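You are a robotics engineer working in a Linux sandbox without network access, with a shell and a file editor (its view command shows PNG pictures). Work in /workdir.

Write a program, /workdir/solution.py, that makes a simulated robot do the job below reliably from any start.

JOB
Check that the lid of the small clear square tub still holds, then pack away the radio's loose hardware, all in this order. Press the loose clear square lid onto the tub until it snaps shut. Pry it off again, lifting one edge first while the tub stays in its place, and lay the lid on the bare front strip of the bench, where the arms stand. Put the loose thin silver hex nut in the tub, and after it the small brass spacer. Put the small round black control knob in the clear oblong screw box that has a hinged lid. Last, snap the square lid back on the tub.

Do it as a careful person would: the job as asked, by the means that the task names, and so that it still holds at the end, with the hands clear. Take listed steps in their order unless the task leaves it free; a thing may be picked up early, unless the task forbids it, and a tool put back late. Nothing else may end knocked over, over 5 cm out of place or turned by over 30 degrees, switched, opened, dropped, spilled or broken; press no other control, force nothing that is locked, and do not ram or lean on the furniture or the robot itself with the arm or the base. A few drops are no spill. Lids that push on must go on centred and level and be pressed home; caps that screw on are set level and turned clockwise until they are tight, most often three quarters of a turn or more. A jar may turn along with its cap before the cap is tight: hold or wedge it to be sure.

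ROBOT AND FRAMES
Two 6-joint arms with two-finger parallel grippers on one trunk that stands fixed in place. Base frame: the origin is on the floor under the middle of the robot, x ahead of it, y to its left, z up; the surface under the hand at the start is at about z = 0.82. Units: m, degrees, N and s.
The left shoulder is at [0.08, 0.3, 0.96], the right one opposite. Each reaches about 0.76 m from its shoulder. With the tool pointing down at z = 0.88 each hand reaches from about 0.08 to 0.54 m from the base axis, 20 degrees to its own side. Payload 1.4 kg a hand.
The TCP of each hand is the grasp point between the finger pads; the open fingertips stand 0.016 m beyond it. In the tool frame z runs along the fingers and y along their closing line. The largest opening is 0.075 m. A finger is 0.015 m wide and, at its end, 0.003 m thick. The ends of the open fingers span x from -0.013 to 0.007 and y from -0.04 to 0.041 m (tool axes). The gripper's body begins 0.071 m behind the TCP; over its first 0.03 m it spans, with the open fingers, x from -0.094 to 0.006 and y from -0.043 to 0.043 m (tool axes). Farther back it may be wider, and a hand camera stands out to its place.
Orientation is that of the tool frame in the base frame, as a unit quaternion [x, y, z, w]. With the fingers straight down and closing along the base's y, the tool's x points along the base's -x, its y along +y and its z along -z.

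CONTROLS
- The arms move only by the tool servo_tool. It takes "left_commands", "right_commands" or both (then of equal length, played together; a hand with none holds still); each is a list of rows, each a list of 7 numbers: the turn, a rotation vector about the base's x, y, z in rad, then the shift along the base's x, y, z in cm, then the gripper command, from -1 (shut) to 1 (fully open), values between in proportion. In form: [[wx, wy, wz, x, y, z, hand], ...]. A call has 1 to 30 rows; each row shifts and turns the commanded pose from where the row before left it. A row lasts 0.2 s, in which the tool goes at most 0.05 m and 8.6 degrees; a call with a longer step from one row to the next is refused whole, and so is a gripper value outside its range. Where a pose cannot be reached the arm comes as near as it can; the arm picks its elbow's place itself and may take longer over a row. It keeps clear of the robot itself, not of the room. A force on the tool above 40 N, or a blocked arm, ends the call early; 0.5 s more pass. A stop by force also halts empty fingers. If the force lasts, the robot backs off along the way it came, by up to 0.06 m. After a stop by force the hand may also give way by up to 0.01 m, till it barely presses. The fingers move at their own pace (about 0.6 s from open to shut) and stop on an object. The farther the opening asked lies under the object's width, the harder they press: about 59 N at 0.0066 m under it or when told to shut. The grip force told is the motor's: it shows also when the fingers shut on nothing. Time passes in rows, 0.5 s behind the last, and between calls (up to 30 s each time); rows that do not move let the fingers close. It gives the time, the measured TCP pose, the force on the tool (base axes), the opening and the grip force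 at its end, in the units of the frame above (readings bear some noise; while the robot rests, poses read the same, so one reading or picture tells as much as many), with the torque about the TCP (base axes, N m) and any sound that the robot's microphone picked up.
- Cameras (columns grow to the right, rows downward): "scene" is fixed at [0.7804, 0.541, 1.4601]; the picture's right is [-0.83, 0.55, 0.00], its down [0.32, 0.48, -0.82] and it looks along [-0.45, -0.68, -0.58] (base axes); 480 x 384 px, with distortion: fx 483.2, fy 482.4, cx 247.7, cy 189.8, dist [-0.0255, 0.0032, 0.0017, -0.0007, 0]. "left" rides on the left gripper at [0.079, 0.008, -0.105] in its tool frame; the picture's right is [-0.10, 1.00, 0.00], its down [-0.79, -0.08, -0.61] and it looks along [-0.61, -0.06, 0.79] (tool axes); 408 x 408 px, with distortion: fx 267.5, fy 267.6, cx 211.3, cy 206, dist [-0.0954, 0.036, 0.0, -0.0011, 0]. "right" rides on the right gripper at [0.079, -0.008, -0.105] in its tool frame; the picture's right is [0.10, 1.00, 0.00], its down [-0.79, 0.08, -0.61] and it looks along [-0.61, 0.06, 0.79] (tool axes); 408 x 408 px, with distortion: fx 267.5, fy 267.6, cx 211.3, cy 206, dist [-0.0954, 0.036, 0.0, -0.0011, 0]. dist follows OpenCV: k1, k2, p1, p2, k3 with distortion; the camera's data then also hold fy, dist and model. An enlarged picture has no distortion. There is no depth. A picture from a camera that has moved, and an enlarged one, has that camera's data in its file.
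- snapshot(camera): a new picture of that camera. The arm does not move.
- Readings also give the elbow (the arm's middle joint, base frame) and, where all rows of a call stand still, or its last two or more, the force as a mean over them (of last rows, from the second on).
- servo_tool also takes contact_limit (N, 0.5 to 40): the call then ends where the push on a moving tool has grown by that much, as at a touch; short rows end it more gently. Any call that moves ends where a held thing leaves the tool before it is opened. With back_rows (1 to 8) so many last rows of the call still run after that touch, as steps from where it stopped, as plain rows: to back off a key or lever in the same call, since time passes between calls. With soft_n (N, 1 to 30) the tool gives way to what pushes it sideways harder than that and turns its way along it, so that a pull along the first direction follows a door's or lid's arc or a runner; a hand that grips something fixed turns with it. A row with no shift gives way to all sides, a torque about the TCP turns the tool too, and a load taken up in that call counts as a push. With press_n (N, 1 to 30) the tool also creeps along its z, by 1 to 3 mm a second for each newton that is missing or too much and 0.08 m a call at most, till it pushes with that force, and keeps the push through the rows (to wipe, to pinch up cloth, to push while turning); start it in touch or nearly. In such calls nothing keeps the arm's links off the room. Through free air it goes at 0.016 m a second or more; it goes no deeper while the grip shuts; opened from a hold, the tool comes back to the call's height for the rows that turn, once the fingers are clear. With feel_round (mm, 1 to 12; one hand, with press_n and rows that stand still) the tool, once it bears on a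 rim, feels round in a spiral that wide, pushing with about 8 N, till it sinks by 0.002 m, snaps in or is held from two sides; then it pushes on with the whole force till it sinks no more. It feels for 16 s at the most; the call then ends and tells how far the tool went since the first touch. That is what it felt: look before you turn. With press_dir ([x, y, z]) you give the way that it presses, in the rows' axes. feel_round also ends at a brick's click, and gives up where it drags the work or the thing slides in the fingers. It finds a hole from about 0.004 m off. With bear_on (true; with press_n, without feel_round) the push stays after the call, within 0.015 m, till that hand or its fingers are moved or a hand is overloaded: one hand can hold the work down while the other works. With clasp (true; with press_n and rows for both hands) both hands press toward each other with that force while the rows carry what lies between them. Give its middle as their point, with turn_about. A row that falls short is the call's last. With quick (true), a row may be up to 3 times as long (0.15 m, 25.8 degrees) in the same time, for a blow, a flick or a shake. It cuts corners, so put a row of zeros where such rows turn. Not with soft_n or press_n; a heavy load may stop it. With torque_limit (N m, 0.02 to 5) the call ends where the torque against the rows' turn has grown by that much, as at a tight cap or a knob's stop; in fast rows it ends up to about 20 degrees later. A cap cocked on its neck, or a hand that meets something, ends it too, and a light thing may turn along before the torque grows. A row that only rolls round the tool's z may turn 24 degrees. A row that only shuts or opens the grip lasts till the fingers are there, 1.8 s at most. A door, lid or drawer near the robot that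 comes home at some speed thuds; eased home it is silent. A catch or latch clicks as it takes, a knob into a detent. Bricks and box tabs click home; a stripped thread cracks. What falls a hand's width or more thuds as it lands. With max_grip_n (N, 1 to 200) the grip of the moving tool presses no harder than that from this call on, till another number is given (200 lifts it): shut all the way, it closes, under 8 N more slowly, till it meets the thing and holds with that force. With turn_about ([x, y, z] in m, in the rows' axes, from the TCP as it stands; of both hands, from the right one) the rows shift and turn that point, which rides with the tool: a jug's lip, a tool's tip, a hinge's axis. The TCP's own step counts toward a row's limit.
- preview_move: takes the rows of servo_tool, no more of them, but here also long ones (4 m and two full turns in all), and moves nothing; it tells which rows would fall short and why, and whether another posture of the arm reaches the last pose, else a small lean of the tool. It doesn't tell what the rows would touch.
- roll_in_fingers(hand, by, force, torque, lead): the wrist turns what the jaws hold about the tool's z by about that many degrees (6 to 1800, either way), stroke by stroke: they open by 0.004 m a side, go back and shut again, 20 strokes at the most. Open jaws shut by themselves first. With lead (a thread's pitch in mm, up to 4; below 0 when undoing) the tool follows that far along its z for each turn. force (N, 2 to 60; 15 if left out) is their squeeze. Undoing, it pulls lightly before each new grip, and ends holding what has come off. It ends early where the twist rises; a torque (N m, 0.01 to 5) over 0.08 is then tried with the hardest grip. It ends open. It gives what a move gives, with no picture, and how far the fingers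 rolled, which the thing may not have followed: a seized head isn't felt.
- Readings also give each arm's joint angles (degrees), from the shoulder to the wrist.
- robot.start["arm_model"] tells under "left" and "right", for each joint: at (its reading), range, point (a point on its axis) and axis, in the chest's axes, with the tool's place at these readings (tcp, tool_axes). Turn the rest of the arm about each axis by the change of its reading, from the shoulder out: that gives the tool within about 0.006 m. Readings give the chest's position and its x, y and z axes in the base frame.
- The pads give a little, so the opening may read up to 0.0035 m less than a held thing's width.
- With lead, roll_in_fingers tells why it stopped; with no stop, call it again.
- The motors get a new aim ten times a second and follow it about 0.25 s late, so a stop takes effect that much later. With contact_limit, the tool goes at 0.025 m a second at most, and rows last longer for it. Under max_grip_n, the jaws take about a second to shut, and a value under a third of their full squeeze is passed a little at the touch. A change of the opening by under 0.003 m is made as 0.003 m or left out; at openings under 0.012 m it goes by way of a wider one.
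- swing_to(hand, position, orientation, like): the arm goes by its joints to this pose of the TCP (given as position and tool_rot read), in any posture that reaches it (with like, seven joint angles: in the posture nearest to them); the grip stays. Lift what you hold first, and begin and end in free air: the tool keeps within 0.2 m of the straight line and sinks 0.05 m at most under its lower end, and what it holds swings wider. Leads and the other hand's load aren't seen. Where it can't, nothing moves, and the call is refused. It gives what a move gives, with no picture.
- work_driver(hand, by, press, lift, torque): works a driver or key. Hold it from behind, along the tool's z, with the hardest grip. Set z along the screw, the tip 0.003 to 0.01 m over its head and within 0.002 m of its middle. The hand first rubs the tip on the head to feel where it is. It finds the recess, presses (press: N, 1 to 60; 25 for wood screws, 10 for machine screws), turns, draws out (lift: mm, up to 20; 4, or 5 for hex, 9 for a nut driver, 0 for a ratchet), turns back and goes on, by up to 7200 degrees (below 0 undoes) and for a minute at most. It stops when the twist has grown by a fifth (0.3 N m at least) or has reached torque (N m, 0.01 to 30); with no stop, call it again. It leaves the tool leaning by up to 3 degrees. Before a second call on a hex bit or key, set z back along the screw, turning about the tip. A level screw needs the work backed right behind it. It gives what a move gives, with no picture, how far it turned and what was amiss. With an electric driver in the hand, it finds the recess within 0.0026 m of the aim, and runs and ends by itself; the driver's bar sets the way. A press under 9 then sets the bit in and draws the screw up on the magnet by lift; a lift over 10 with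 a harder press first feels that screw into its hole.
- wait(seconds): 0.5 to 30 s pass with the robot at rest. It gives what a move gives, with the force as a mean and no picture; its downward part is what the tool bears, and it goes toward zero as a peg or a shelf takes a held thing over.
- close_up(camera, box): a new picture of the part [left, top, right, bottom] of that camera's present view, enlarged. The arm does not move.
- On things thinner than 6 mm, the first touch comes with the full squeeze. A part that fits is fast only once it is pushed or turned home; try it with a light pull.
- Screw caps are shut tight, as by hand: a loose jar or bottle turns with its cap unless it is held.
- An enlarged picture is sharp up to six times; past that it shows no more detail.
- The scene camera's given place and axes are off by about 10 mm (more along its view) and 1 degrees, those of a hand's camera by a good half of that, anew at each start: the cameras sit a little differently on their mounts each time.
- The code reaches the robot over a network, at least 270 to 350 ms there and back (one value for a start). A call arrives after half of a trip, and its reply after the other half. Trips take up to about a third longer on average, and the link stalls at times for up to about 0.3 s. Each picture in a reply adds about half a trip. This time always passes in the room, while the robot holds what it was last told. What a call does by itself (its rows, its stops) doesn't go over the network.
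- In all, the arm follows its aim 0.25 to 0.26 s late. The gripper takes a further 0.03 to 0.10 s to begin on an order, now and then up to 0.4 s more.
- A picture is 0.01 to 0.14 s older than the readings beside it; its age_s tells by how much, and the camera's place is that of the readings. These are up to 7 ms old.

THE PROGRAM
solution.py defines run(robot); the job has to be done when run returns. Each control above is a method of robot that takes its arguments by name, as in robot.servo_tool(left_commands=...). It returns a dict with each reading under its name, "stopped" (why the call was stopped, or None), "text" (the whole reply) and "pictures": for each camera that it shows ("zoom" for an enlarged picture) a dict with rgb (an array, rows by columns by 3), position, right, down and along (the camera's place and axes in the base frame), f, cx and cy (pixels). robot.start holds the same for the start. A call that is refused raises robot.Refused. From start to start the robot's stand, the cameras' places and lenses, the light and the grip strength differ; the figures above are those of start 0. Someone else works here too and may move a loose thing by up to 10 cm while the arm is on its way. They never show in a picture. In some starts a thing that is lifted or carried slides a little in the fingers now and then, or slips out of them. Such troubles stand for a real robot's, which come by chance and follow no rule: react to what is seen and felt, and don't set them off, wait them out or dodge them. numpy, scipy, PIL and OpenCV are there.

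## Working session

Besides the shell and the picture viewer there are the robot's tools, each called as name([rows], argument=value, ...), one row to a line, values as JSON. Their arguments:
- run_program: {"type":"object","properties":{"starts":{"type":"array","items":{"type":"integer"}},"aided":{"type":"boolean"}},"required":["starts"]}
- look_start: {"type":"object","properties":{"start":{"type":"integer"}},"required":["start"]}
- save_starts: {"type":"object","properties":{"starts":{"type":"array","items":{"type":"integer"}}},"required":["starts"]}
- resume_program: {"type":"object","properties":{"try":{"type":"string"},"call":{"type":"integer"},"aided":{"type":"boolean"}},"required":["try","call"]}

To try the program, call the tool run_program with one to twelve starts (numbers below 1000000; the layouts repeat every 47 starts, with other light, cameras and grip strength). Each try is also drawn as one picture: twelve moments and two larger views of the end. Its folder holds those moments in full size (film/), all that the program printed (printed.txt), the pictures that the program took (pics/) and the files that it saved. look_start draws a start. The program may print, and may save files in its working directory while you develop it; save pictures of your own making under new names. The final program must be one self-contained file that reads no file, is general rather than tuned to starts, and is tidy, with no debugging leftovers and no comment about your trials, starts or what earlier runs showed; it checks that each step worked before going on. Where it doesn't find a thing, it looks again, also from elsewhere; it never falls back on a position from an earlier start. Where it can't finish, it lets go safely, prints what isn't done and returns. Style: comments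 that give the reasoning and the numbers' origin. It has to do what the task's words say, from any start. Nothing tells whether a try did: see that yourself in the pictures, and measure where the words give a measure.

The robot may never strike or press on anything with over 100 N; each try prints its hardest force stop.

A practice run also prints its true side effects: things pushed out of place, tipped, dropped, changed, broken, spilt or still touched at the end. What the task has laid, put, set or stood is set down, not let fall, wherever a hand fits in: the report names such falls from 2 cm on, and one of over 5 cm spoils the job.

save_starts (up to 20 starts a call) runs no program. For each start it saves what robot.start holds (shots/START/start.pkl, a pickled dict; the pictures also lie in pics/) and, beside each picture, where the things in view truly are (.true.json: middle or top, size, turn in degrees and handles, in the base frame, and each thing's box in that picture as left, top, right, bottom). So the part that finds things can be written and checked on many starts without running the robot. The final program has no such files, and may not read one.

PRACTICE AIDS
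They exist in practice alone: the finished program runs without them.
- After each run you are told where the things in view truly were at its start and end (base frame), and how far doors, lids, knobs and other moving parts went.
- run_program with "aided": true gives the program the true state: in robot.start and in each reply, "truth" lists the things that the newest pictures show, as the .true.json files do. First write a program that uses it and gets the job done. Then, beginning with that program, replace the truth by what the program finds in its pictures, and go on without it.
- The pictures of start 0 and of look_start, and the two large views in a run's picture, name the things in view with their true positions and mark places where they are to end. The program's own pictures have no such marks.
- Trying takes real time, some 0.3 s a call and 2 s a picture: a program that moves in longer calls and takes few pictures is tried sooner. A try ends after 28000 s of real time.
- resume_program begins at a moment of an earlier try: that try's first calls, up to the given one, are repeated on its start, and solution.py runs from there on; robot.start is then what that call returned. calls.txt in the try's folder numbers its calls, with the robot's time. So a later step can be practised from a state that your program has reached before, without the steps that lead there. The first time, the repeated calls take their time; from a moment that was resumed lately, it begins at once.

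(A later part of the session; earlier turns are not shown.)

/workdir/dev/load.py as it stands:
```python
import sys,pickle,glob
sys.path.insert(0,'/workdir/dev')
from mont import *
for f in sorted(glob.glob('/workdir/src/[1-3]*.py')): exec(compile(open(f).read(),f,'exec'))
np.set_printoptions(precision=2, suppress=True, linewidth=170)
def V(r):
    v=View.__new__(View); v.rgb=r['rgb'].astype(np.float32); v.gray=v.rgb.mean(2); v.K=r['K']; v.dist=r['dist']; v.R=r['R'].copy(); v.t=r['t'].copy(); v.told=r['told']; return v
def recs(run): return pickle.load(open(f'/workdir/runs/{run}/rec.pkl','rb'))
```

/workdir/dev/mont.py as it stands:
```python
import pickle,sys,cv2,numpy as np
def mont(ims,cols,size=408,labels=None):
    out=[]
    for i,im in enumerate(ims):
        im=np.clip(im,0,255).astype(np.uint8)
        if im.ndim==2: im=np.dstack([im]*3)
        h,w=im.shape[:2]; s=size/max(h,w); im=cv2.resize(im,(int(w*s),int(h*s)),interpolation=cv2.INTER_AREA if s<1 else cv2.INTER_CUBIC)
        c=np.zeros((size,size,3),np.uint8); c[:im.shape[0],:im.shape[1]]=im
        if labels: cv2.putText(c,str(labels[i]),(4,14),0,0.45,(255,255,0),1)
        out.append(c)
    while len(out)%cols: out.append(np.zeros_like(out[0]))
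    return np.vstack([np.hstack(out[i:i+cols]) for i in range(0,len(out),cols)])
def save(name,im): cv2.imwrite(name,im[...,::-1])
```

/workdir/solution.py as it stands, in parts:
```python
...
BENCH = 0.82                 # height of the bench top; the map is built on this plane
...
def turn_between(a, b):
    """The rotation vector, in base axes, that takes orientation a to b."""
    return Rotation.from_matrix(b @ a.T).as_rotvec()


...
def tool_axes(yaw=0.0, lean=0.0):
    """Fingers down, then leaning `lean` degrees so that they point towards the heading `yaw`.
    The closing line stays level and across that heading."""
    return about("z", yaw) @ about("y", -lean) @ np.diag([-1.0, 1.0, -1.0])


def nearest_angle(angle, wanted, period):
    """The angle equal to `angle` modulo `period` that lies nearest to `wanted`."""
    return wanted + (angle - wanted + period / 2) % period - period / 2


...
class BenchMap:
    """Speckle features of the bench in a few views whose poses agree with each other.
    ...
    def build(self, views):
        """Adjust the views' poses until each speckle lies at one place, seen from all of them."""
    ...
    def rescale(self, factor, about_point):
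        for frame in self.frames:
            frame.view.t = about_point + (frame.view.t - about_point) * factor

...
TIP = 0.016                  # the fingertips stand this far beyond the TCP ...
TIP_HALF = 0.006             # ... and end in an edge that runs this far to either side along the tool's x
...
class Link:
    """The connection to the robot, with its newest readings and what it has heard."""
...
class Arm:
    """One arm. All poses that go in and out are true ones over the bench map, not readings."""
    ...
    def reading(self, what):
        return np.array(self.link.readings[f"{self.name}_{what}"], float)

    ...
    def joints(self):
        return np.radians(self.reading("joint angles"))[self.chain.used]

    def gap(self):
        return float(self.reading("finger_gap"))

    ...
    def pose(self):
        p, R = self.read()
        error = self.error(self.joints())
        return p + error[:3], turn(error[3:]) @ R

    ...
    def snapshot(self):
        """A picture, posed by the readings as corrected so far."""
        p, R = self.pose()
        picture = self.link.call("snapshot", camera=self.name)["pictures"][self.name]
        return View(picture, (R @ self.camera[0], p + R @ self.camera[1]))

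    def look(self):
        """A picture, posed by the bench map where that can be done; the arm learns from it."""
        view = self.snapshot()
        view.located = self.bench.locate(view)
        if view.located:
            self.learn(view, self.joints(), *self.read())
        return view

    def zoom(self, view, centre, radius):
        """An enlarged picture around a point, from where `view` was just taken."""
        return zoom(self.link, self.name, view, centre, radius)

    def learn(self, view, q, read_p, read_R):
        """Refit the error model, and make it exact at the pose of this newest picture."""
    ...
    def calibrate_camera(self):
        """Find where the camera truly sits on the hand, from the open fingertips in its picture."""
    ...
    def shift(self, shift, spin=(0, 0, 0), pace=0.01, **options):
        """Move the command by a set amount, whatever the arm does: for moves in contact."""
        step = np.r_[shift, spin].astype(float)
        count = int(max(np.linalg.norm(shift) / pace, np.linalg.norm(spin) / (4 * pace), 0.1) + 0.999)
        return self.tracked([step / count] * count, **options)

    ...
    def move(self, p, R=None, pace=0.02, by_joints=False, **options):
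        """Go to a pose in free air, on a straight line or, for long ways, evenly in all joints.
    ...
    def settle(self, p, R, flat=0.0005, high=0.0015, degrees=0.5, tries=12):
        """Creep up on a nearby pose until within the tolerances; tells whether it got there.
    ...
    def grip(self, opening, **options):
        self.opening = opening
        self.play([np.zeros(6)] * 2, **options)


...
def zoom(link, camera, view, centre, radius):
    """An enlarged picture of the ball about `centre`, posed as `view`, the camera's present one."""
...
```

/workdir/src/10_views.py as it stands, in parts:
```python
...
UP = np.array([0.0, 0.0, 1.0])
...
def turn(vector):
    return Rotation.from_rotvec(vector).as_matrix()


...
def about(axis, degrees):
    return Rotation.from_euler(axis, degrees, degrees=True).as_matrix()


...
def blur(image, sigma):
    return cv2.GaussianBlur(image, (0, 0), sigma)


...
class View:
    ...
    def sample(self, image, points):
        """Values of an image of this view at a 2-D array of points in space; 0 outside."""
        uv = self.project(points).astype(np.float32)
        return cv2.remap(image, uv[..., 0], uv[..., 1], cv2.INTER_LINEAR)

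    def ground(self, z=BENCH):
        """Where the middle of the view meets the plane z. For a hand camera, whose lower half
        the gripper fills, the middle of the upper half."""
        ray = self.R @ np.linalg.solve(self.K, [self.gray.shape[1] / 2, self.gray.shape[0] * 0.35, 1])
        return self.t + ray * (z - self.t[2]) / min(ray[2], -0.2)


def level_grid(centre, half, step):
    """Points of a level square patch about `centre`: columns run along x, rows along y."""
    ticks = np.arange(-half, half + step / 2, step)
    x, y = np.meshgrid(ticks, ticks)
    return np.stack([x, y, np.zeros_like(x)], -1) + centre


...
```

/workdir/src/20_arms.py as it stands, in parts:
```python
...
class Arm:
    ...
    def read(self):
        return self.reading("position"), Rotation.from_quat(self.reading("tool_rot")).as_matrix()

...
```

View /workdir/m0.png

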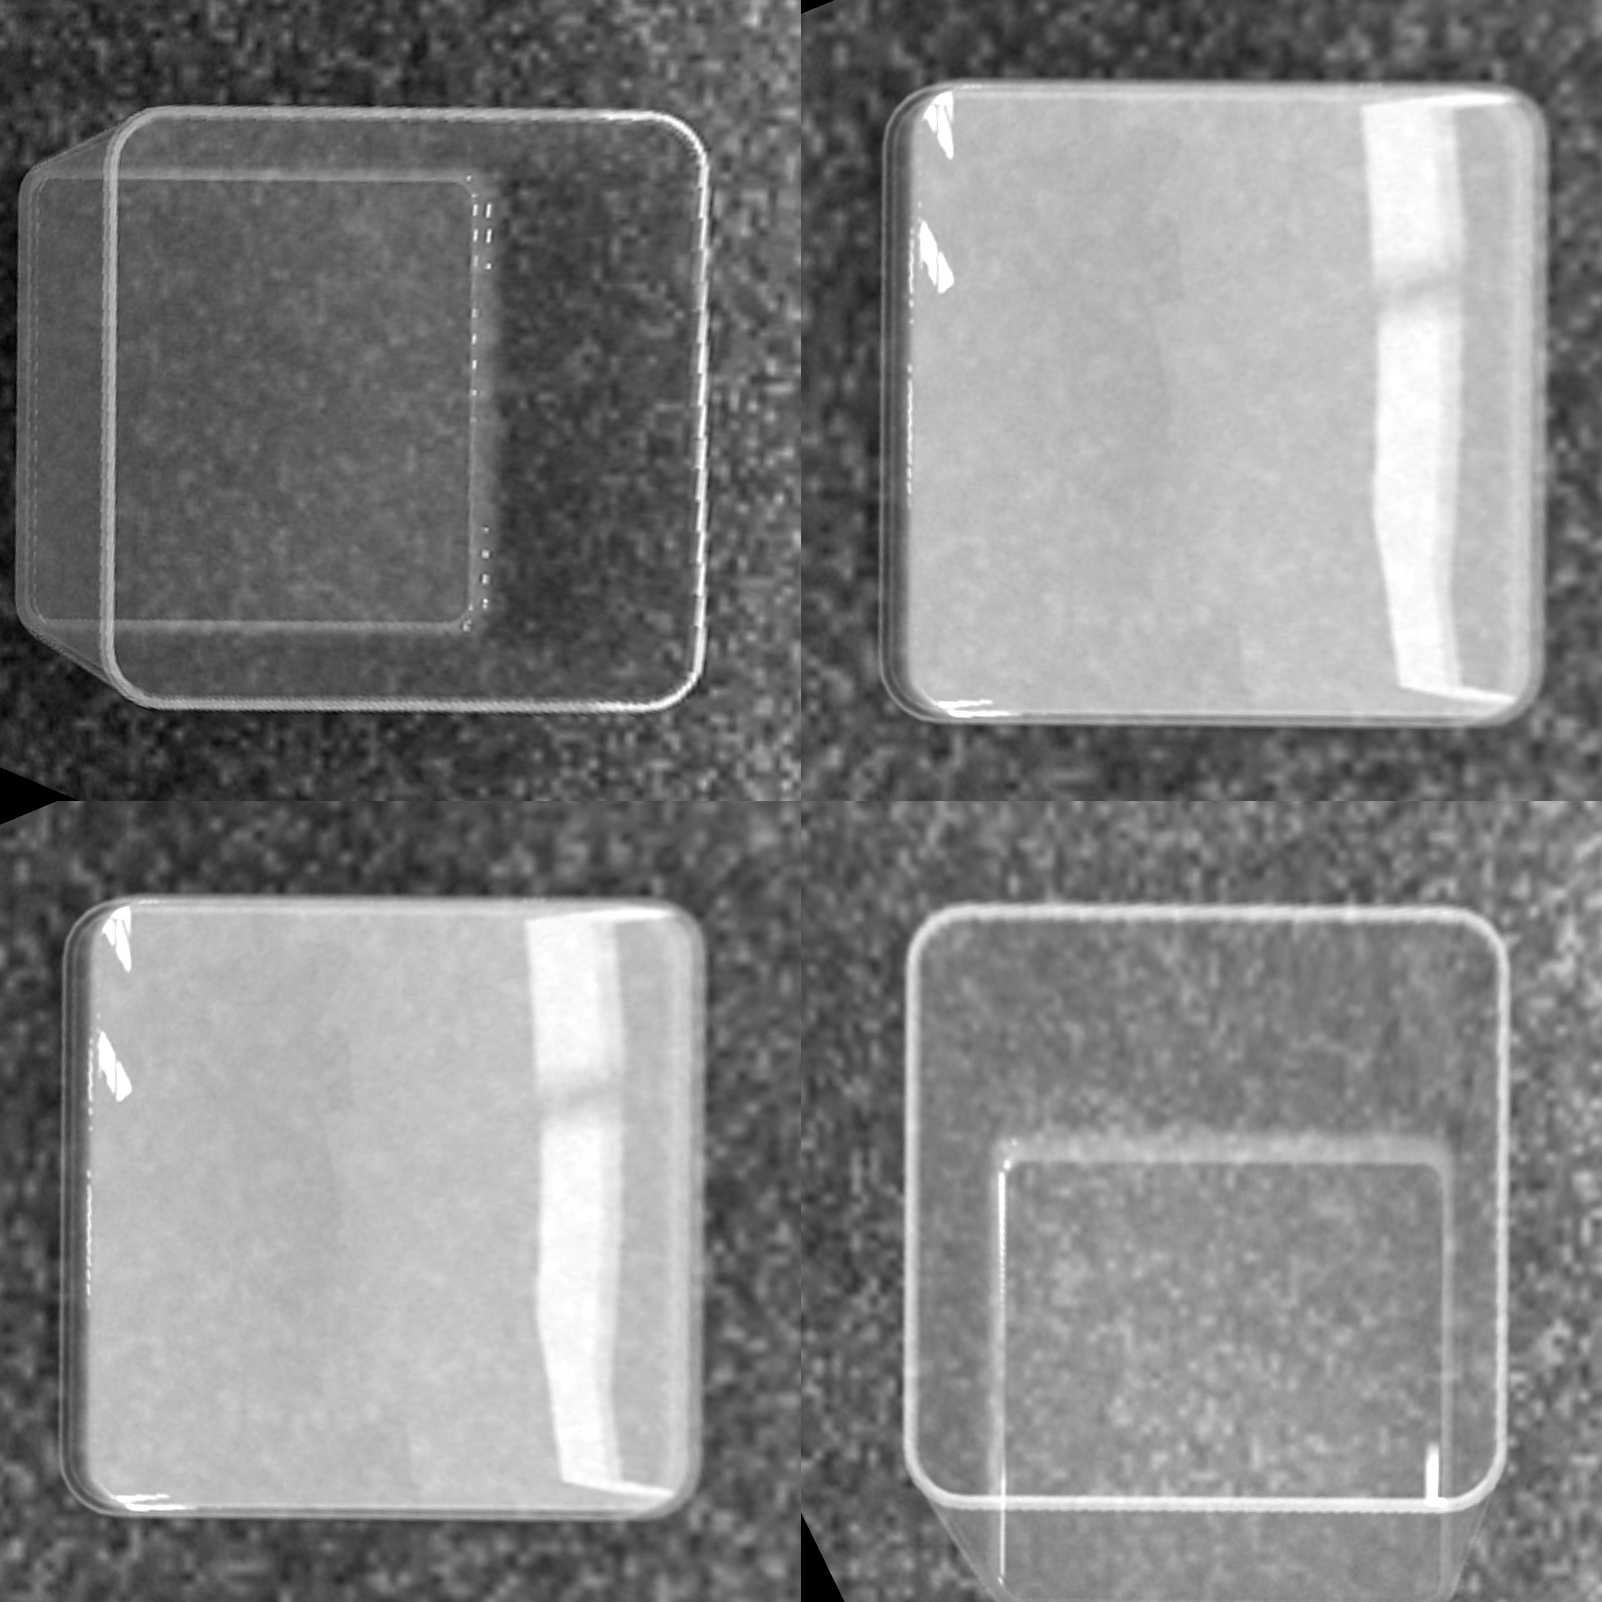

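```bash
cd /workdir && cat > src/30_things.py <<'E'


# ------------------------------------------------------------------ things in pictures

class Seen:
    """Where a thing was seen: its middle, its heading in degrees, and how clear the sight was."""

    def __init__(self, centre, yaw=0.0, score=0.0):
        self.centre, self.yaw, self.score = np.array(centre, float), yaw, score

    def axes(self):
        return about("z", self.yaw)


def top_down(view, centre, half, step):
    """The view laid onto a level patch, as log brightness (so contrasts are ratios), and its grid."""
    grid = level_grid(np.asarray(centre, float), half, step)
    return np.log(view.sample(view.gray, grid) + 5), grid


class Outline:
    """A rounded rectangle that shows as a bright line (a clear rim) or as a bright face (the lid)."""

    def __init__(self, size, line):
        self.size, self.line = np.array(size), line
        self.straight = self.size - 0.014            # the corners are rounded by 5 to 7 mm

    def answer(self, profile, step):
        """How much each place along axis 0, which runs outwards, looks like this outline."""
        reach = round((0.0015 if self.line else 0.001) / step)
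        inner, outer = np.roll(profile, reach, 0), np.roll(profile, -reach, 0)
        return profile - np.maximum(inner, outer) if self.line else inner - outer

    def search(self, view, centre, half):
        """The best place in a level patch. The score, up to 1, is that of its two weakest sides."""
        step = 0.0005
        top, grid = top_down(view, centre, half + self.size.max() / 2, step)
        top, middle, best = blur(top, 0.8), (len(top) - 1) / 2, Seen(centre, 0, -1)
        for yaw in range(0, 90 if self.size[0] == self.size[1] else 180, 2):
            warp = cv2.getRotationMatrix2D((middle, middle), yaw, 1)
            turned, sides = cv2.warpAffine(top, warp, top.shape), []
            for axis, image in enumerate([turned.T, turned]):
                for sign in (1, -1):
                    # Clipped at a contrast of 10 %, so that a glint counts for no more than an edge.
                    edge = np.clip(self.answer(cv2.blur(image[::sign], (7, 1)), step) / 0.1, -1, 1)
                    edge = cv2.blur(edge, (round(self.straight[1 - axis] / step), 1))
                    edge = np.roll(cv2.dilate(edge, np.ones((3, 1))), -round(self.size[axis] / 2 / step), 0)[::sign]
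                    sides.append(edge if axis else edge.T)
            score = sum(np.minimum(a + b, c + d) for a, b, c, d in [sides]) * 0
            pairs = [sides[i] + sides[j] for i in range(4) for j in range(i)]
            score = np.min(pairs, axis=0) / 2
            _, peak, _, place = cv2.minMaxLoc(score)
            if peak > best.score:
                pixel = cv2.invertAffineTransform(warp) @ [*place, 1]
                best = Seen(grid[0, 0] + np.r_[pixel * step, 0], yaw, peak)
        return best

    def measure(self, view, centre, axes, window):
        """Points on the outline, near where it is expected, for five pieces of each side.
        Each is (place along the side, side's normal, distance out, contrast) in the thing's plane."""
        step, found = 0.00005, []
        across = np.arange(-window - 0.0015, window + 0.0015, step)
        for normal in np.array([[1, 0], [0, 1], [-1, 0], [0, -1]]):
            along = np.array([-normal[1], normal[0]])
            out, length = abs(normal) @ self.size / 2, abs(along) @ self.straight
            run = np.linspace(-length / 2, length / 2, 200)
            flat = (out + across)[:, None, None] * normal + run[None, :, None] * along
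            strip = np.log(view.sample(view.gray, centre + flat @ axes[:, :2].T) + 5)
            profiles = cv2.GaussianBlur(strip.reshape(len(across), 5, -1).mean(axis=2), (1, 0), 0, sigmaY=5)
            if self.line:
                answers = self.answer(profiles, step)
            else:
                answers = np.roll(profiles, 10, 0) - np.roll(profiles, -10, 0)
            answers = answers[30:-30]
            for place, peak, contrast in zip(run.reshape(5, -1).mean(axis=1), answers.argmax(axis=0), answers.max(axis=0)):
                if contrast > 0.04 and 0 < peak < len(answers) - 1:
                    found.append([place, *normal, across[30 + peak]])
        return np.array(found).reshape(-1, 4)

    def refine(self, view, centre, axes):
        """Fit the outline in its plane. Returns the middle, the axes, how much larger it looks than
        it should, and the share of the outline that bears the fit out."""
        growth, share = 0.0, 0.0
        for window in (0.003, 0.002):
            place, nx, ny, out = self.measure(view, centre, axes, window).T
            if len(out) < 6:
                return centre, axes, 0.0, 0.0
            A = np.c_[nx, ny, -place, np.ones_like(nx)]
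            x = least_squares(lambda x: np.r_[A @ x - out, x * [0.01, 0.01, 0.001, 0.1]], np.zeros(4),
                              x_scale="jac", loss="cauchy", f_scale=0.0003).x
            centre, axes = centre + axes[:, :2] @ x[:2], axes @ turn(UP * x[2])
            growth, share = 2 * x[3] / self.size.mean(), np.sum(np.abs(A @ x - out) < 0.0004) / 20
        return centre, axes, growth, share


TUB_HEIGHT, LID_HEIGHT, BOX_HEIGHT = 0.024, 0.0045, 0.026
TUB_RIM = Outline((0.059, 0.059), line=True)         # the middle of the 1 mm wall
LID_FACE = Outline((0.0615, 0.0615), line=False)     # the milky top; the skirt is 63 mm wide
BOX_RIM = Outline((0.079, 0.055), line=True)
E
sed -i '/score = sum(np.minimum(a + b/d' src/30_things.py
python3 - <<'E'
exec(open('/workdir/dev/load.py').read())
import time
for s in (0,12,16,24):
    d=recs(f'011_start{s}')
    for r in d['rec']:
        v=V(r); T=r['truth']
        for name,key,O,z in (('tub','clear nut tub',TUB_RIM,.844),('lid','clear tub lid',LID_FACE,.8245),('box','clear screw box',BOX_RIM,.846)):
            if key not in T: continue
            X=np.array(T[key]['centre']); X[2]=z
            if not (r['tag'].startswith(name) or r['tag']=='scene_'+name or (r['tag']=='survey' and s==12 and name!='box')): continue
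            t0=time.time(); g=v.ground(z); S=O.search(v,g,0.03 if 'zoom' in r['tag'] or 'scene' in r['tag'] else 0.11); t1=time.time()-t0
            c,A,gr,sh=O.refine(v,S.centre,S.axes())
            print(s,r['tag'],name,f'{t1:.1f}s score {S.score:.2f}',(S.centre-X)[:2]*1e3,S.yaw,'|',(c-X)[:2]*1e3,f"{np.degrees(np.arctan2(A[1,0],A[0,0])):.1f} {T[key]['yaw']} gr {gr*100:.1f} sh {sh}")
E
```

```text
0 tub_far tub 0.5s score 0.99 [2.41 0.57] 0 | [2.89 0.88] 0.4 -90.0 gr -0.3 sh 1.0
0 tub tub 0.5s score 0.97 [2.55 0.23] 0 | [2.81 0.91] 0.5 -90.0 gr -0.3 sh 1.0
0 tub_zoom tub 0.1s score 1.00 [2.87 0.45] 0 | [3.26 0.92] 0.5 -90.0 gr 0.1 sh 1.0
0 lid_far lid 0.5s score 1.00 [ 0.46 -1.1 ] 0 | [1.73 0.47] 0.5 -90.0 gr 0.4 sh 1.0
0 lid lid 0.5s score 1.00 [ 0.43 -0.98] 0 | [1.73 0.55] 0.4 -90.0 gr 0.5 sh 1.0
0 lid_zoom lid 0.1s score 1.00 [-0.36 -0.91] 0 | [2.   0.64] 0.4 -90.0 gr 0.7 sh 1.0
0 tub_far tub 0.5s score 1.00 [2.52 0.96] 0 | [2.95 1.12] 0.5 -90.0 gr -0.8 sh 1.0
0 tub tub 0.4s score 0.51 [2.73 2.42] 88 | [3.53 2.1 ] 87.7 -93.0 gr -0.5 sh 0.85
0 tub_zoom tub 0.1s score 0.03 [-67.55 128.36] 88 | [-67.55 128.36] 88.0 -93.0 gr 0.0 sh 0.0
0 scene_box box 0.2s score 0.66 [ 0.92 11.14] 108 | [ 1.69 10.59] 108.6 -72.0 gr 0.2 sh 0.75
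12 survey tub 0.6s score 0.04 [  1.43 118.74] 0 | [  1.43 118.74] 0.0 -90.0 gr 0.0 sh 0.0
12 survey lid 0.5s score 0.62 [-0.32  2.55] 2 | [0.74 3.3 ] -0.3 -90.0 gr 0.2 sh 1.0
12 survey tub 0.5s score 0.07 [-115.81   -8.03] 0 | [-115.06   -8.27] 0.6 -90.0 gr -3.6 sh 0.3
12 survey lid 0.5s score 1.00 [-0.51  1.58] 0 | [0.63 2.94] -0.4 -90.0 gr 0.7 sh 1.0
12 survey tub 0.5s score 0.97 [0.05 2.33] 0 | [0.7  2.08] -0.4 -90.0 gr 0.1 sh 1.0
12 survey lid 0.5s score 0.55 [  84.62 -126.51] 88 | [  83.88 -126.07] 89.7 -90.0 gr -0.0 sh 0.5
12 survey tub 0.5s score 0.03 [ 49.67 183.36] 82 | [ 49.67 183.36] 82.0 -90.0 gr 0.0 sh 0.0
12 survey lid 0.5s score 0.45 [325.31 -98.41] 16 | [325.31 -98.41] 16.0 -90.0 gr 0.0 sh 0.0
12 survey tub 0.4s score 0.06 [-13.85 274.87] 88 | [-14.2  275.67] 86.6 -90.0 gr -0.1 sh 0.25
12 survey lid 0.5s score 0.51 [291.71 231.56] 84 | [291.71 231.56] 84.0 -90.0 gr 0.0 sh 0.0
12 survey tub 0.5s score 0.03 [-143.28 -314.35] 8 | [-143.28 -314.35] 8.0 -90.0 gr 0.0 sh 0.0
12 survey lid 0.5s score 0.30 [  83.31 -253.96] 66 | [  83.31 -253.96] 66.0 -90.0 gr 0.0 sh 0.0
12 survey tub 0.5s score 0.02 [-160.89 -194.11] 8 | [-160.89 -194.11] 8.0 -90.0 gr 0.0 sh 0.0
12 survey lid 0.5s score 0.40 [  69.29 -109.08] 76 | [  70.6  -108.28] 81.5 -90.0 gr 2.3 sh 0.25
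12 survey tub 0.5s score 0.27 [0.3  2.67] 0 | [0.66 1.69] -0.5 -90.0 gr -0.1 sh 0.85
12 survey lid 0.5s score 0.53 [ 231.68 -292.76] 82 | [ 233.47 -293.12] 79.0 -90.0 gr 1.9 sh 0.3
12 survey tub 0.5s score 0.01 [ 54.13 -71.36] 0 | [ 54.13 -71.36] 0.0 -90.0 gr 0.0 sh 0.0
12 survey lid 0.5s score 0.66 [ 265.13 -238.91] 0 | [ 263.33 -239.87] 0.0 -90.0 gr 0.5 sh 0.45
12 survey tub 0.5s score 0.02 [  17.85 -214.29] 8 | [  17.85 -214.29] 8.0 -90.0 gr 0.0 sh 0.0
12 survey lid 0.5s score 0.37 [ 104.08 -277.59] 82 | [ 104.08 -277.59] 82.0 -90.0 gr 0.0 sh 0.0
12 tub_far tub 0.4s score 0.95 [0.31 2.48] 0 | [0.61 1.94] -0.3 -90.0 gr 0.1 sh 1.0
12 tub tub 0.4s score 0.84 [0.36 2.4 ] 0 | [0.6  1.96] -0.2 -90.0 gr 0.1 sh 1.0
12 tub_zoom tub 0.1s score 1.00 [0.51 1.35] 0 | [0.79 2.13] -0.2 -90.0 gr 0.5 sh 1.0
12 lid_far lid 0.5s score 1.00 [-0.78  1.5 ] 0 | [0.51 3.08] -0.3 -90.0 gr 1.0 sh 0.95
12 lid lid 0.6s score 1.00 [-0.26  1.31] 0 | [0.47 3.15] -0.2 -90.0 gr 1.1 sh 1.0
12 lid_zoom lid 0.1s score 1.00 [-0.79  1.95] 0 | [0.81 3.26] -0.3 -90.0 gr 1.3 sh 1.0
12 tub_far tub 0.5s score 1.00 [-0.    1.49] 0 | [0.61 2.21] -0.2 -90.0 gr -0.0 sh 1.0
12 tub tub 0.4s score 0.99 [0.14 2.05] 0 | [0.65 2.27] -0.2 -90.0 gr -0.1 sh 1.0
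12 tub_zoom tub 0.1s score 1.00 [0.24 1.31] 0 | [0.75 1.81] -0.2 -90.0 gr 0.5 sh 1.0
12 scene_box box 0.2s score 0.81 [ 7.86 -2.99] 110 | [ 7.61 -2.75] 109.1 -72.0 gr -0.6 sh 0.75
16 tub_far tub 0.4s score 0.96 [2.72 1.13] 0 | [2.78 1.2 ] 0.2 -90.0 gr 1.1 sh 1.0
16 tub tub 0.5s score 0.97 [2.41 0.87] 0 | [2.74 1.18] 0.0 -90.0 gr 1.1 sh 1.0
16 tub_zoom tub 0.1s score 1.00 [2.95 1.09] 0 | [2.99 1.36] 0.0 -90.0 gr 1.3 sh 1.0
16 lid_far lid 0.5s score 1.00 [-0.3   1.17] 0 | [1.48 2.63] 0.1 -90.0 gr 1.6 sh 1.0
16 lid lid 0.5s score 1.00 [-0.08  1.36] 0 | [1.49 2.58] 0.1 -90.0 gr 1.7 sh 1.0
16 lid_zoom lid 0.1s score 1.00 [-0.16  1.24] 0 | [1.79 2.67] -0.0 -90.0 gr 2.0 sh 1.0
16 tub_far tub 0.5s score 0.96 [2.35 0.76] 0 | [2.67 1.2 ] -0.1 -90.0 gr 0.5 sh 1.0
16 tub tub 0.5s score 1.00 [2.51 0.58] 0 | [2.66 1.3 ] -0.0 -90.0 gr 0.6 sh 1.0
16 tub_zoom tub 0.1s score 1.00 [2.71 0.49] 0 | [2.74 1.02] -0.1 -90.0 gr 1.1 sh 1.0
16 scene_box box 0.2s score 0.51 [ 6.26 -2.05] 110 | [ 5.9  -2.36] 109.6 -72.0 gr 2.2 sh 0.8
24 tub_far tub 0.5s score 1.00 [-0.19  0.45] 0 | [0.3  0.72] 0.5 -90.0 gr -0.1 sh 1.0
24 tub tub 0.5s score 1.00 [-0.23 -0.05] 0 | [0.34 0.72] 0.5 -90.0 gr 0.0 sh 1.0
24 tub_zoom tub 0.1s score 1.00 [-0.07  0.19] 0 | [0.63 0.93] 0.5 -90.0 gr 0.2 sh 1.0
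24 lid_far lid 0.5s score 1.00 [-2.59 -0.62] 0 | [-0.9   0.44] 0.6 -90.0 gr 0.5 sh 1.0
24 lid lid 0.5s score 1.00 [-2.85 -0.75] 0 | [-0.9   0.53] 0.4 -90.0 gr 0.6 sh 1.0
24 lid_zoom lid 0.1s score 1.00 [-1.72 -0.79] 0 | [-0.57  0.67] 0.5 -90.0 gr 0.8 sh 1.0
24 tub_far tub 0.5s score 0.99 [0.26 0.58] 0 | [0.51 0.98] 0.4 -90.0 gr -0.5 sh 1.0
24 tub tub 0.5s score 1.00 [0.19 0.44] 0 | [0.46 1.06] 0.4 -90.0 gr -0.6 sh 1.0
24 tub_zoom tub 0.1s score 1.00 [ 0.06 -0.12] 0 | [0.49 0.62] 0.4 -90.0 gr 0.0 sh 1.0
24 scene_box box 0.2s score 0.75 [6.4  3.14] 108 | [6.26 3.74] 108.1 -72.0 gr 1.2 sh 0.8
```

```bash
cd /workdir && sed -i 's/TUB_RIM = Outline((0.059, 0.059)/TUB_RIM = Outline((0.0589, 0.0589)/; s/LID_FACE = Outline((0.0615, 0.0615)/LID_FACE = Outline((0.0618, 0.0618)/' src/30_things.py && cat > dev/head.py <<'E'


import pickle, time, glob, io
np.set_printoptions(precision=2, suppress=True, linewidth=170)
REC=[]
def rec(tag,view,**k):
    REC.append(dict(tag=tag,rgb=view.rgb.astype(np.uint8),K=view.K,dist=view.dist,R=view.R.copy(),t=view.t.copy(),told=view.told,truth=dict(TRUTH),**k))
def dump(**k): pickle.dump(dict(rec=REC,**k),open('rec.pkl','wb'))
def show(a,p=None,R=None,tag=''):
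    q,Q=a.pose()
    if p is None: p,R=np.zeros(3),Q
    print(f"#{a.link.count} {a.link.readings['time_s']:.1f} {tag} {a.name}",(q-p)*1e3,'deg',np.degrees(turn_between(R,Q)),'F',a.reading('wrist_force'),'T',a.reading('wrist_torque'),'gap %.1f'%(a.gap()*1e3),a.link.readings.get('stopped') or '')
TRUTH={}
def truth(*names):
    for k,t in TRUTH.items():
        if any(n in k for n in names): print('   truth',k,t['centre'],t.get('yaw'),'tilt',t.get('tilt'),t.get('foot_top_z'))
KEYS=set()
class TLink(Link):
    count=0
    def call(s,name,**k):
        r=Link.call(s,name,**k); s.count+=1
        for t in r.get('truth') or []: TRUTH[t['name']]=t
        for key in r:
            if key not in KEYS and KEYS and not key.startswith(('left_','right_')): print('   key',key,str(r[key])[:200] if key not in('pictures','truth') else '')
        KEYS.update(r)
        t=r.get('text','')
        for line in t.split('\n'):
            if any(w in line.lower() for w in ('click','sound','thud','heard','short','reach','snap','slid','left the')): print('   text:',line[:300])
        return r
class _P(pickle.Pickler):
    def persistent_id(s,o):
        if o is s.robot: return 'robot'
        if isinstance(o,type) and globals().get(o.__name__) is o and o.__module__==Link.__module__: return 'c:'+o.__name__
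class _U(pickle.Unpickler):
    def persistent_load(s,k): return s.robot if k=='robot' else globals()[k[2:]]
def checkpoint(name,link,state):
    with open(name+'.ck','wb') as f:
        p=_P(f,2); p.robot=link.robot; p.dump((link,state))
    print('checkpoint',name,'call',link.count)
def restore(path,robot):
    u=_U(open(path,'rb')); u.robot=robot; link,state=u.load()
    if 'left_position' in robot.start: link.readings=robot.start
    print('restored at',link.count,robot.start.get('time_s'))
    return link,state
def yaw_of(A): return np.degrees(np.arctan2(A[1,0],A[0,0]))
E
cat > dev/t3.py <<'E'
def pinch(point,R):
    low=min((R@[s*TIP_HALF,0,TIP])[2] for s in(-1,1))
    mid=R@[np.clip(-R[2,0]*0.008,-0.004,0.004),0,TIP]
    return np.array(point)-[mid[0],mid[1],low]
def close_look(a,O,c,yaw,tag=''):
    v=a.look(); z=a.zoom(v,c,0.05); rec(tag,v); rec(tag+'_zoom',z)
    c,A,gr,sh=O.refine(z,c,about('z',yaw)); print(tag,v.located,c*1e3,'yaw %.2f gr %.2f sh %.2f'%(yaw_of(A),gr*100,sh))
    return Seen(c,yaw_of(A),sh),gr
def run(robot):
  try: run2(robot)
  finally: dump()
def run2(robot):
    link=TLink(robot); bench=BenchMap(); arms=[Arm(n,link,bench) for n in ('left','right')]
    views=[];info=[]
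    for a in arms:
        for i,(x,y,z,lean) in enumerate([(.36,.26,.95,0),(.34,.12,.95,0),(.42,.11,.95,12),(.50,.12,.95,25),(.48,.26,.95,15)]):
            p=np.array([x,y*a.side,z]);R=tool_axes(0,lean); a.move(p,R,pace=0.03,by_joints=True)
            if i==0: a.calibrate_camera()
            v=a.snapshot(); views.append(v); info.append((a,a.joints(),*a.read()))
        a.move(np.array([.36,.3*a.side,.95]),tool_axes(),pace=0.03,by_joints=True)
    bench.build(views)
    tub=max((TUB_RIM.search(v,v.ground(.844),0.11) for v in views[1:3]+views[6:8]),key=lambda s:s.score)
    lid=max((LID_FACE.search(v,v.ground(.8245),0.11) for v in views[:3]),key=lambda s:s.score)
    for v,(a,q,p,R) in zip(views,info): a.learn(v,q,p,R)
    L,Rr=arms
    R=tool_axes(nearest_angle(lid.yaw,-90,90),25)
    L.move(pinch(lid.centre+[0,-0.012,0.045],R),R,pace=0.03,by_joints=True)
    lid,gr=close_look(L,LID_FACE,lid.centre,lid.yaw,'lid')
    bench.rescale(1/(1+gr),np.array([.42,0,BENCH]))
    for a in arms: a.errors=[]
    for v,(a,q,p,R0) in zip(views,info): a.learn(v,q,p,R0)
    lid,gr=close_look(L,LID_FACE,lid.centre,lid.yaw,'lid')
    checkpoint('a',link,(arms,tub,lid))
    R=tool_axes(nearest_angle(lid.yaw,-90,90),25)
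    base=lid.centre*[1,1,0]+[0,0,BENCH]
    p=pinch(base+[0,0,0.012],R); L.move(p,R); show(L,p,R,'over'); v=L.look(); show(L,p,R,f'looked {v.located}')
    p=pinch(base+[0,0,0.004],R); print(L.settle(p,R)); show(L,p,R,'settled')
    p=pinch(base,R)
    for i in range(8):
        L.shift([0,0,-0.0015]); show(L,p,R,'down')
    v=L.look(); show(L,p,R,f'looked {v.located}')
    L.shift([0,0,0.003]); show(L,p,R,'up')
    L.grip(0.0,max_grip_n=40); show(L,p,R,'grip'); link.call('wait',seconds=0.5); show(L,p,R,'grip')
    p=pinch(base+[0,0,0.06],R); L.move(p,R); show(L,p,R,'lifted'); v=L.look(); truth('tub')
    hp,hR=L.pose(); z=L.zoom(v,base+[0,0,0.0645],0.05); rec('held',v); rec('held_zoom',z)
    c,A,gr,sh=LID_FACE.refine(z,base+[0,0,0.0645]+hp-p,hR@R.T@lid.axes()); print('held',(c-(base+[0,0,0.0645]+hp-p))*1e3,yaw_of(A),gr,sh)
    held=hR.T@(c-hp),hR.T@A
    checkpoint('b',link,(arms,tub,lid,held))
    p=pinch(tub.centre+[0,-0.045,0.06],R); L.move(p,R); show(L,p,R,'past tub')
    tub,gr=close_look(L,TUB_RIM,tub.centre,tub.yaw,'tub'); truth('tub')
    R=about('z',nearest_angle(tub.yaw,yaw_of(A),90))@held[1].T
    at=lambda h: tub.centre+[0,0,LID_HEIGHT+h]-R@held[0]
    L.move(at(0.012),R); v=L.look(); rec('hover',v); rec('hover_zoom',L.zoom(v,tub.centre,0.05)); show(L,at(0.012),R,f'hover {v.located}')
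    print(L.settle(at(0.004),R)); show(L,at(0),R,'settled'); v=L.look(); show(L,at(0),R,f'looked {v.located}');print(L.settle(at(0.003),R)); show(L,at(0),R,'settled')
    checkpoint('c',link,(arms,tub,lid,held))
    for i in range(14):
        s=L.shift([0,0,-0.002]); show(L,at(0),R,'press')
        if s or L.reading('wrist_force')[2]>30: break
    v=L.look(); show(L,at(0),R,f'looked {v.located}'); rec('pressed',v); rec('pressed_zoom',L.zoom(v,tub.centre,0.05)); truth('tub')
    checkpoint('d',link,(arms,tub,lid,held))
    print(link.readings['text'][:1500])
E
cat src/[123]*.py dev/head.py dev/t3.py > solution.py
```

```text
(no output)
```

run_program(starts=[24], aided=true)

```text
start 24: the program ran to its end; ended at 115 s after 97 calls; force stops 0; side effects: nut tub is still touched; tub lid is still touched; picture: runs/012_start24/film.png
truly, at the start (base frame, m): clear nut tub middle [0.42, -0.04, 0.832], turned -90.0 degrees; thin hex nut middle [0.445, -0.22, 0.821], turned -90.0 degrees; brass spacer middle [0.465, 0.08, 0.823], turned -90.0 degrees; spare control knob middle [0.54, 0.14, 0.827], turned -90.0 degrees; clear screw box middle [0.723, -0.014, 0.834], turned -72.0 degrees; tester's sliding jaw middle [0.584, 0.286, 0.842], slid to -0.0 (shut 0.0, open 0.006); black AA cell middle [0.555, 0.41, 0.829], turned 2.0 degrees; cell tester middle [0.599, 0.32, 0.833], turned -90.0 degrees; purple AA cell middle [0.555, 0.43, 0.829], turned 0.0 degrees; orange AA cell middle [0.555, 0.45, 0.829], turned -2.0 degrees; blue cell tray middle [0.555, 0.46, 0.827], turned -90.0 degrees; clear tub lid middle [0.35, 0.08, 0.822], turned -90.0 degrees; red AA cell middle [0.555, 0.47, 0.829], turned 2.0 degrees; battery pack middle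 [0.605, -0.207, 0.829], turned -89.0 degrees; back cover middle [0.61, -0.216, 0.824], turned -89.0 degrees; blue AA cell middle [0.555, 0.49, 0.829], turned 0.0 degrees
truly, at the end (base frame, m): clear nut tub middle [0.42, -0.041, 0.832], turned -90.0 degrees; thin hex nut middle [0.445, -0.22, 0.821], turned -90.0 degrees; brass spacer middle [0.465, 0.08, 0.823], turned -90.0 degrees; spare control knob middle [0.54, 0.14, 0.827], turned -90.0 degrees; clear screw box middle [0.723, -0.014, 0.834], turned -72.0 degrees; clear tub lid middle [0.423, -0.042, 0.847], turned -90.0 degrees; open radio middle [0.61, -0.044, 0.845], turned -90.0 degrees; white battery wire middle [0.582, -0.134, 0.842]; black battery wire middle [0.584, -0.134, 0.843]; battery pack middle [0.605, -0.207, 0.829], turned -89.0 degrees; silicone work mat middle [0.668, -0.108, 0.822], turned -87.0 degrees; back cover middle [0.61, -0.216, 0.824], turned -89.0 degrees; silver hex key middle [0.703, -0.157, 0.822], turned 71.0 degrees; dark hex key middle [0.704, -0.18, 0.822], turned -122.0 degrees; knurled coax adapter middle [0.725, 0.092, 0.843], turned -1.0 degrees; hexagon coax adapter middle [0.727, 0.108, 0.843], turned -179.0 degrees
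truly, parts that move: tester's sliding jaw slides from 0 (shut) to 6 (open) mm: -0 at the start, -0 to -0 on the way, -0 at the end
 left [ 1.55 -0.47  1.71] deg [-0.53 -0.46  0.25] F [ 3.1 -2.3  1.3] T [ 0.04  0.06 -0.01] gap 62.1 
#85 102.3 press left [ 2.45 -1.16  1.27] deg [-0.6 -0.7  0.3] F [ 2.  -2.2  0.5] T [0.02 0.04 0.02] gap 62.1 
#86 103.3 press left [ 1.55 -0.46 -1.12] deg [-0.6  -0.54  0.27] F [-0.4 -0.4  0.8] T [0.09 0.05 0.01] gap 62.1 
#87 104.4 press left [ 1.65 -0.46 -1.32] deg [-0.6  -0.54  0.27] F [ 0.8 -1.7  1.6] T [0.06 0.06 0.01] gap 62.1 
#88 105.7 press left [ 1.46 -0.85 -1.61] deg [-0.6 -0.7  0.3] F [ 4.5 -4.   3.1] T [ 0.13  0.13 -0.01] gap 62.1 
#89 106.8 press left [ 1.45 -0.66 -1.93] deg [-0.68 -0.62  0.29] F [ 5.  -4.4  4.2] T [ 0.19  0.16 -0.01] gap 62.1 
#90 107.9 press left [ 1.45 -0.77 -2.01] deg [-0.68 -0.62  0.28] F [ 2.8 -1.8  3.6] T [ 0.18  0.16 -0.05] gap 62.1 
#91 108.9 press left [ 1.45 -0.77 -2.26] deg [-0.92 -0.7   0.31] F [ 3.8 -2.1  6.4] T [ 0.22  0.22 -0.07] gap 62.1 
#92 110.0 press left [ 1.06 -1.46 -2.38] deg [-0.93 -0.72  0.23] F [ 4.4 -2.8  8.2] T [ 0.24  0.25 -0.12] gap 62.1 
#93 111.0 press left [ 1.55 -1.37 -2.38] deg [-1.01 -0.79  0.25] F [ 4.7 -3.3  6.9] T [ 0.19  0.22 -0.09] gap 62.1 
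#94 112.1 press left [ 1.45 -1.67 -2.25] deg [-1.27 -0.86  0.36] F [ 4.5 -2.3  8.2] T [ 0.26  0.26 -0.08] gap 62.1 
#95 113.2 press left [ 1.45 -2.17 -2.37] deg [-1.34 -0.93  0.38] F [ 3.6 -2.3  7.2] T [ 0.3   0.32 -0.06] gap 62.1 
#96 113.2 looked True left [ 1.94 -1.71 -0.58] deg [-1.41 -1.06  0.54] F [ 3.6 -2.3  7.2] T [ 0.3   0.32 -0.06] gap 62.1 
   key 2.05 times; it has an f, cx and cy of its own 
   truth clear nut tub [0.42, -0.041, 0.832] -90.0 tilt 0 [0.82, 0.844]
   truth clear tub lid [0.423, -0.042, 0.847] -90.0 tilt 1 [0.843, 0.85]
checkpoint d call 97
time_s: 113.2
left_position: [0.4198, -0.0444, 0.8666]
left_tool_rot: [0.682, 0.688, -0.169, 0.182]
left_wrist_force: [3.6, -2.3, 7.2]
left_wrist_torque: [0.3, 0.32, -0.06]
left_finger_gap: 0.0621
left_grip_force: 36.9
left_joint angles: [40.3, 41.7, 0.0, 74.5, 43.3, 69.3, -45.3]
left_elbow: [0.2088, 0.173, 1.1569]
right_position: [0.3573, -0.3009, 0.9514]
right_tool_rot: [0.002, 1.0, 0.0, -0.004]
right_wrist_force: [2.1, 0.6, -0.3]
right_wrist_torque: [-0.02, -0.06, -0.06]
right_finger_gap: 0.0751
right_grip_force: 0.1
right_joint angles: [-0.2, 15.9, 0.0, 93.0, 71.6, 90.0, 0.0]
right_elbow: [0.152, -0.3, 1.2141]
left joints allow a turn about the tool's z of: [70.0, -170.0]
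chest position: [-0.0002, -0.0, 0.9601]
chest axes: [[1.0, 0.0, 0.0001], [0.0, 1.0, 0.0], [-0.0001, 0.0, 1.0]]
```

```bash
cd /workdir && head -45 runs/012_start24/printed.txt | cut -c1-200; tail -5 runs/012_start24/calls.txt; python3 - <<'E'
exec(open('/workdir/dev/load.py').read())
d=recs('012_start24')
R=[r for r in d['rec'] if r['tag'] in('held','held_zoom','tub','tub_zoom','hover','hover_zoom','pressed','pressed_zoom')]
save('m0.png',mont([r['rgb'] for r in R],4,408,[r['tag'] for r in R]))
E
```

```text
   key taken 
   key 1.69 times; it has an f, cx and cy of its own 
   key right joints allow a turn about the tool's z of [110.0, -130.0]
   key 1.68 times; it has an f, cx and cy of its own 
   key 2.22 times; it has an f, cx and cy of its own 
lid True [349.67  80.61 824.5 ] yaw 0.22 gr 0.21 sh 1.00
   key 2.19 times; it has an f, cx and cy of its own 
lid True [349.82  80.43 824.5 ] yaw 0.19 gr -0.06 sh 1.00
checkpoint a call 31
#32 43.0 over left [0.38 1.31 1.67] deg [-0.1  -0.01 -0.15] F [-0.3  0.6  2.1] T [0.13 0.02 0.08] gap 75.1 
#33 43.0 looked True left [-1.05  0.57  1.91] deg [-0.13 -0.04 -0.42] F [-0.3  0.6  2.1] T [0.13 0.02 0.08] gap 75.1 
True
#37 48.3 settled left [-0.4   0.39  0.4 ] deg [-0.06 -0.07 -0.09] F [-0.2  1.   1.7] T [ 0.    0.03 -0.02] gap 75.1 
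#38 49.3 down left [ 0.03 -0.23  2.62] deg [-0.06  0.09 -0.12] F [-0.1 -0.1  2. ] T [-0.01  0.06 -0.02] gap 75.1 
#39 50.4 down left [ 0.43 -0.15  1.32] deg [-0.22 -0.07 -0.09] F [0.2 0.1 0.7] T [ 0.01  0.06 -0.01] gap 75.1 
#40 51.4 down left [ 0.37 -0.66  0.14] deg [-0.24 -0.09 -0.17] F [0.6 0.2 1.3] T [-0.01  0.05 -0.01] gap 75.1 
#41 52.5 down left [ 0.37 -0.76 -0.06] deg [-0.24 -0.09 -0.17] F [0.2 0.1 4.1] T [ 0.04 -0.02  0.  ] gap 75.1 
#42 53.6 down left [ 0.47 -0.76 -0.28] deg [-0.24 -0.09 -0.16] F [-0.9  0.   5.1] T [ 0.02 -0.04  0.02] gap 74.8 
#43 54.6 down left [ 0.47 -0.76 -0.28] deg [-0.24 -0.09 -0.16] F [0.  0.3 4.4] T [ 0.1  -0.07 -0.02] gap 74.8 
#44 55.7 down left [ 0.57 -0.76 -0.38] deg [-0.14 -0.15 -0.07] F [-0.9  0.2  6.3] T [ 0.1  -0.08  0.01] gap 74.8 
#45 56.8 down left [ 0.67 -0.46 -0.37] deg [-0.14 -0.15 -0.07] F [-0.4  0.7  6.6] T [ 0.13 -0.14  0.06] gap 74.8 
#46 56.8 looked True left [ 0.48 -0.03  0.13] deg [-0.25 -0.21 -0.04] F [-0.4  0.7  6.6] T [ 0.13 -0.14  0.06] gap 74.8 
#47 58.8 up left [0.47 0.06 0.32] deg [-0.25 -0.21 -0.04] F [-1.   1.2  5.8] T [ 0.08 -0.22  0.06] gap 74.8 
#48 60.7 grip left [ 2.16 -0.62 -0.22] deg [-0.4  -0.56 -0.13] F [-0.8  0.3  4.4] T [0.08 0.   0.  ] gap 62.1 
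#49 62.0 grip left [ 2.16 -0.62 -0.22] deg [-0.4  -0.56 -0.13] F [-1.3  0.5  4.2] T [ 0.06 -0.06  0.01] gap 62.1 
#50 63.7 lifted left [ 1.24 -0.6  -0.73] deg [-0.04 -0.16 -0.2 ] F [-3.9  2.7 -3. ] T [-0.04 -0.05 -0.05] gap 62.1 
   truth clear nut tub [0.42, -0.04, 0.832] -90.0 tilt 0 [0.82, 0.844]
   truth clear tub lid [0.353, 0.08, 0.882] -91.0 tilt 0 [0.879, 0.885]
   key 2.04 times; it has an f, cx and cy of its own 
held [ 0.31 -0.41  0.  ] 0.17126253386274928 0.009002057205655195 0.8
checkpoint b call 52
#53 68.1 past tub left [ 1.46 -0.2   2.82] deg [-0.03  0.36  0.13] F [-9.2  9.8 -3.7] T [-0.12 -0.05 -0.08] gap 62.1 
   key 1.87 times; it has an f, cx and cy of its own 
tub True [420.41 -39.25 844.  ] yaw 0.41 gr -0.10 sh 0.70
   truth clear nut tub [0.42, -0.04, 0.832] -90.0 tilt 0 [0.82, 0.844]
   truth clear tub lid [0.421, -0.084, 0.907] -91.0 tilt 1 [0.904, 0.909]
   key 2.17 times; it has an f, cx and cy of its own 
#58 71.3 hover True left [-0.59  1.22 -2.75] deg [ 0.9   0.82 -0.19] F [ 6.4 -5.8  0.2] T [0.09 0.05 0.08] gap 62.1 
True
#70 86.2 settled left [-0.    0.15  2.56] deg [0.26 0.04 0.08] F [ 0.1 -0.9 -2.2] T [ 0.    0.01 -0.02] gap 62.1 
#71 86.2 looked True left [0.76 0.62 2.65] deg [ 0.15 -0.    0.05] F [ 0.1 -0.9 -2.2] T [ 0.    0.01 -0.02] gap 62.1 
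True
#81 97.9 settled left [ 0.27 -0.06  2.08] deg [-0.35 -0.33  0.12] F [ 0.9 -1.2 -0.8] T [-0.01 -0.03  0.  ] gap 62.1 
checkpoint c call 81
#82 99.1 press left [0.56 0.23 1.78] deg [-0.35 -0.32  0.12] F [-0.1  0.4 -1.6] T [ 0.01  0.   -0.03] gap 62.1 
93 111.0 s servo_tool
94 112.1 s servo_tool
95 113.2 s servo_tool
96 113.6 s snapshot
97 114.5 s close_up
```

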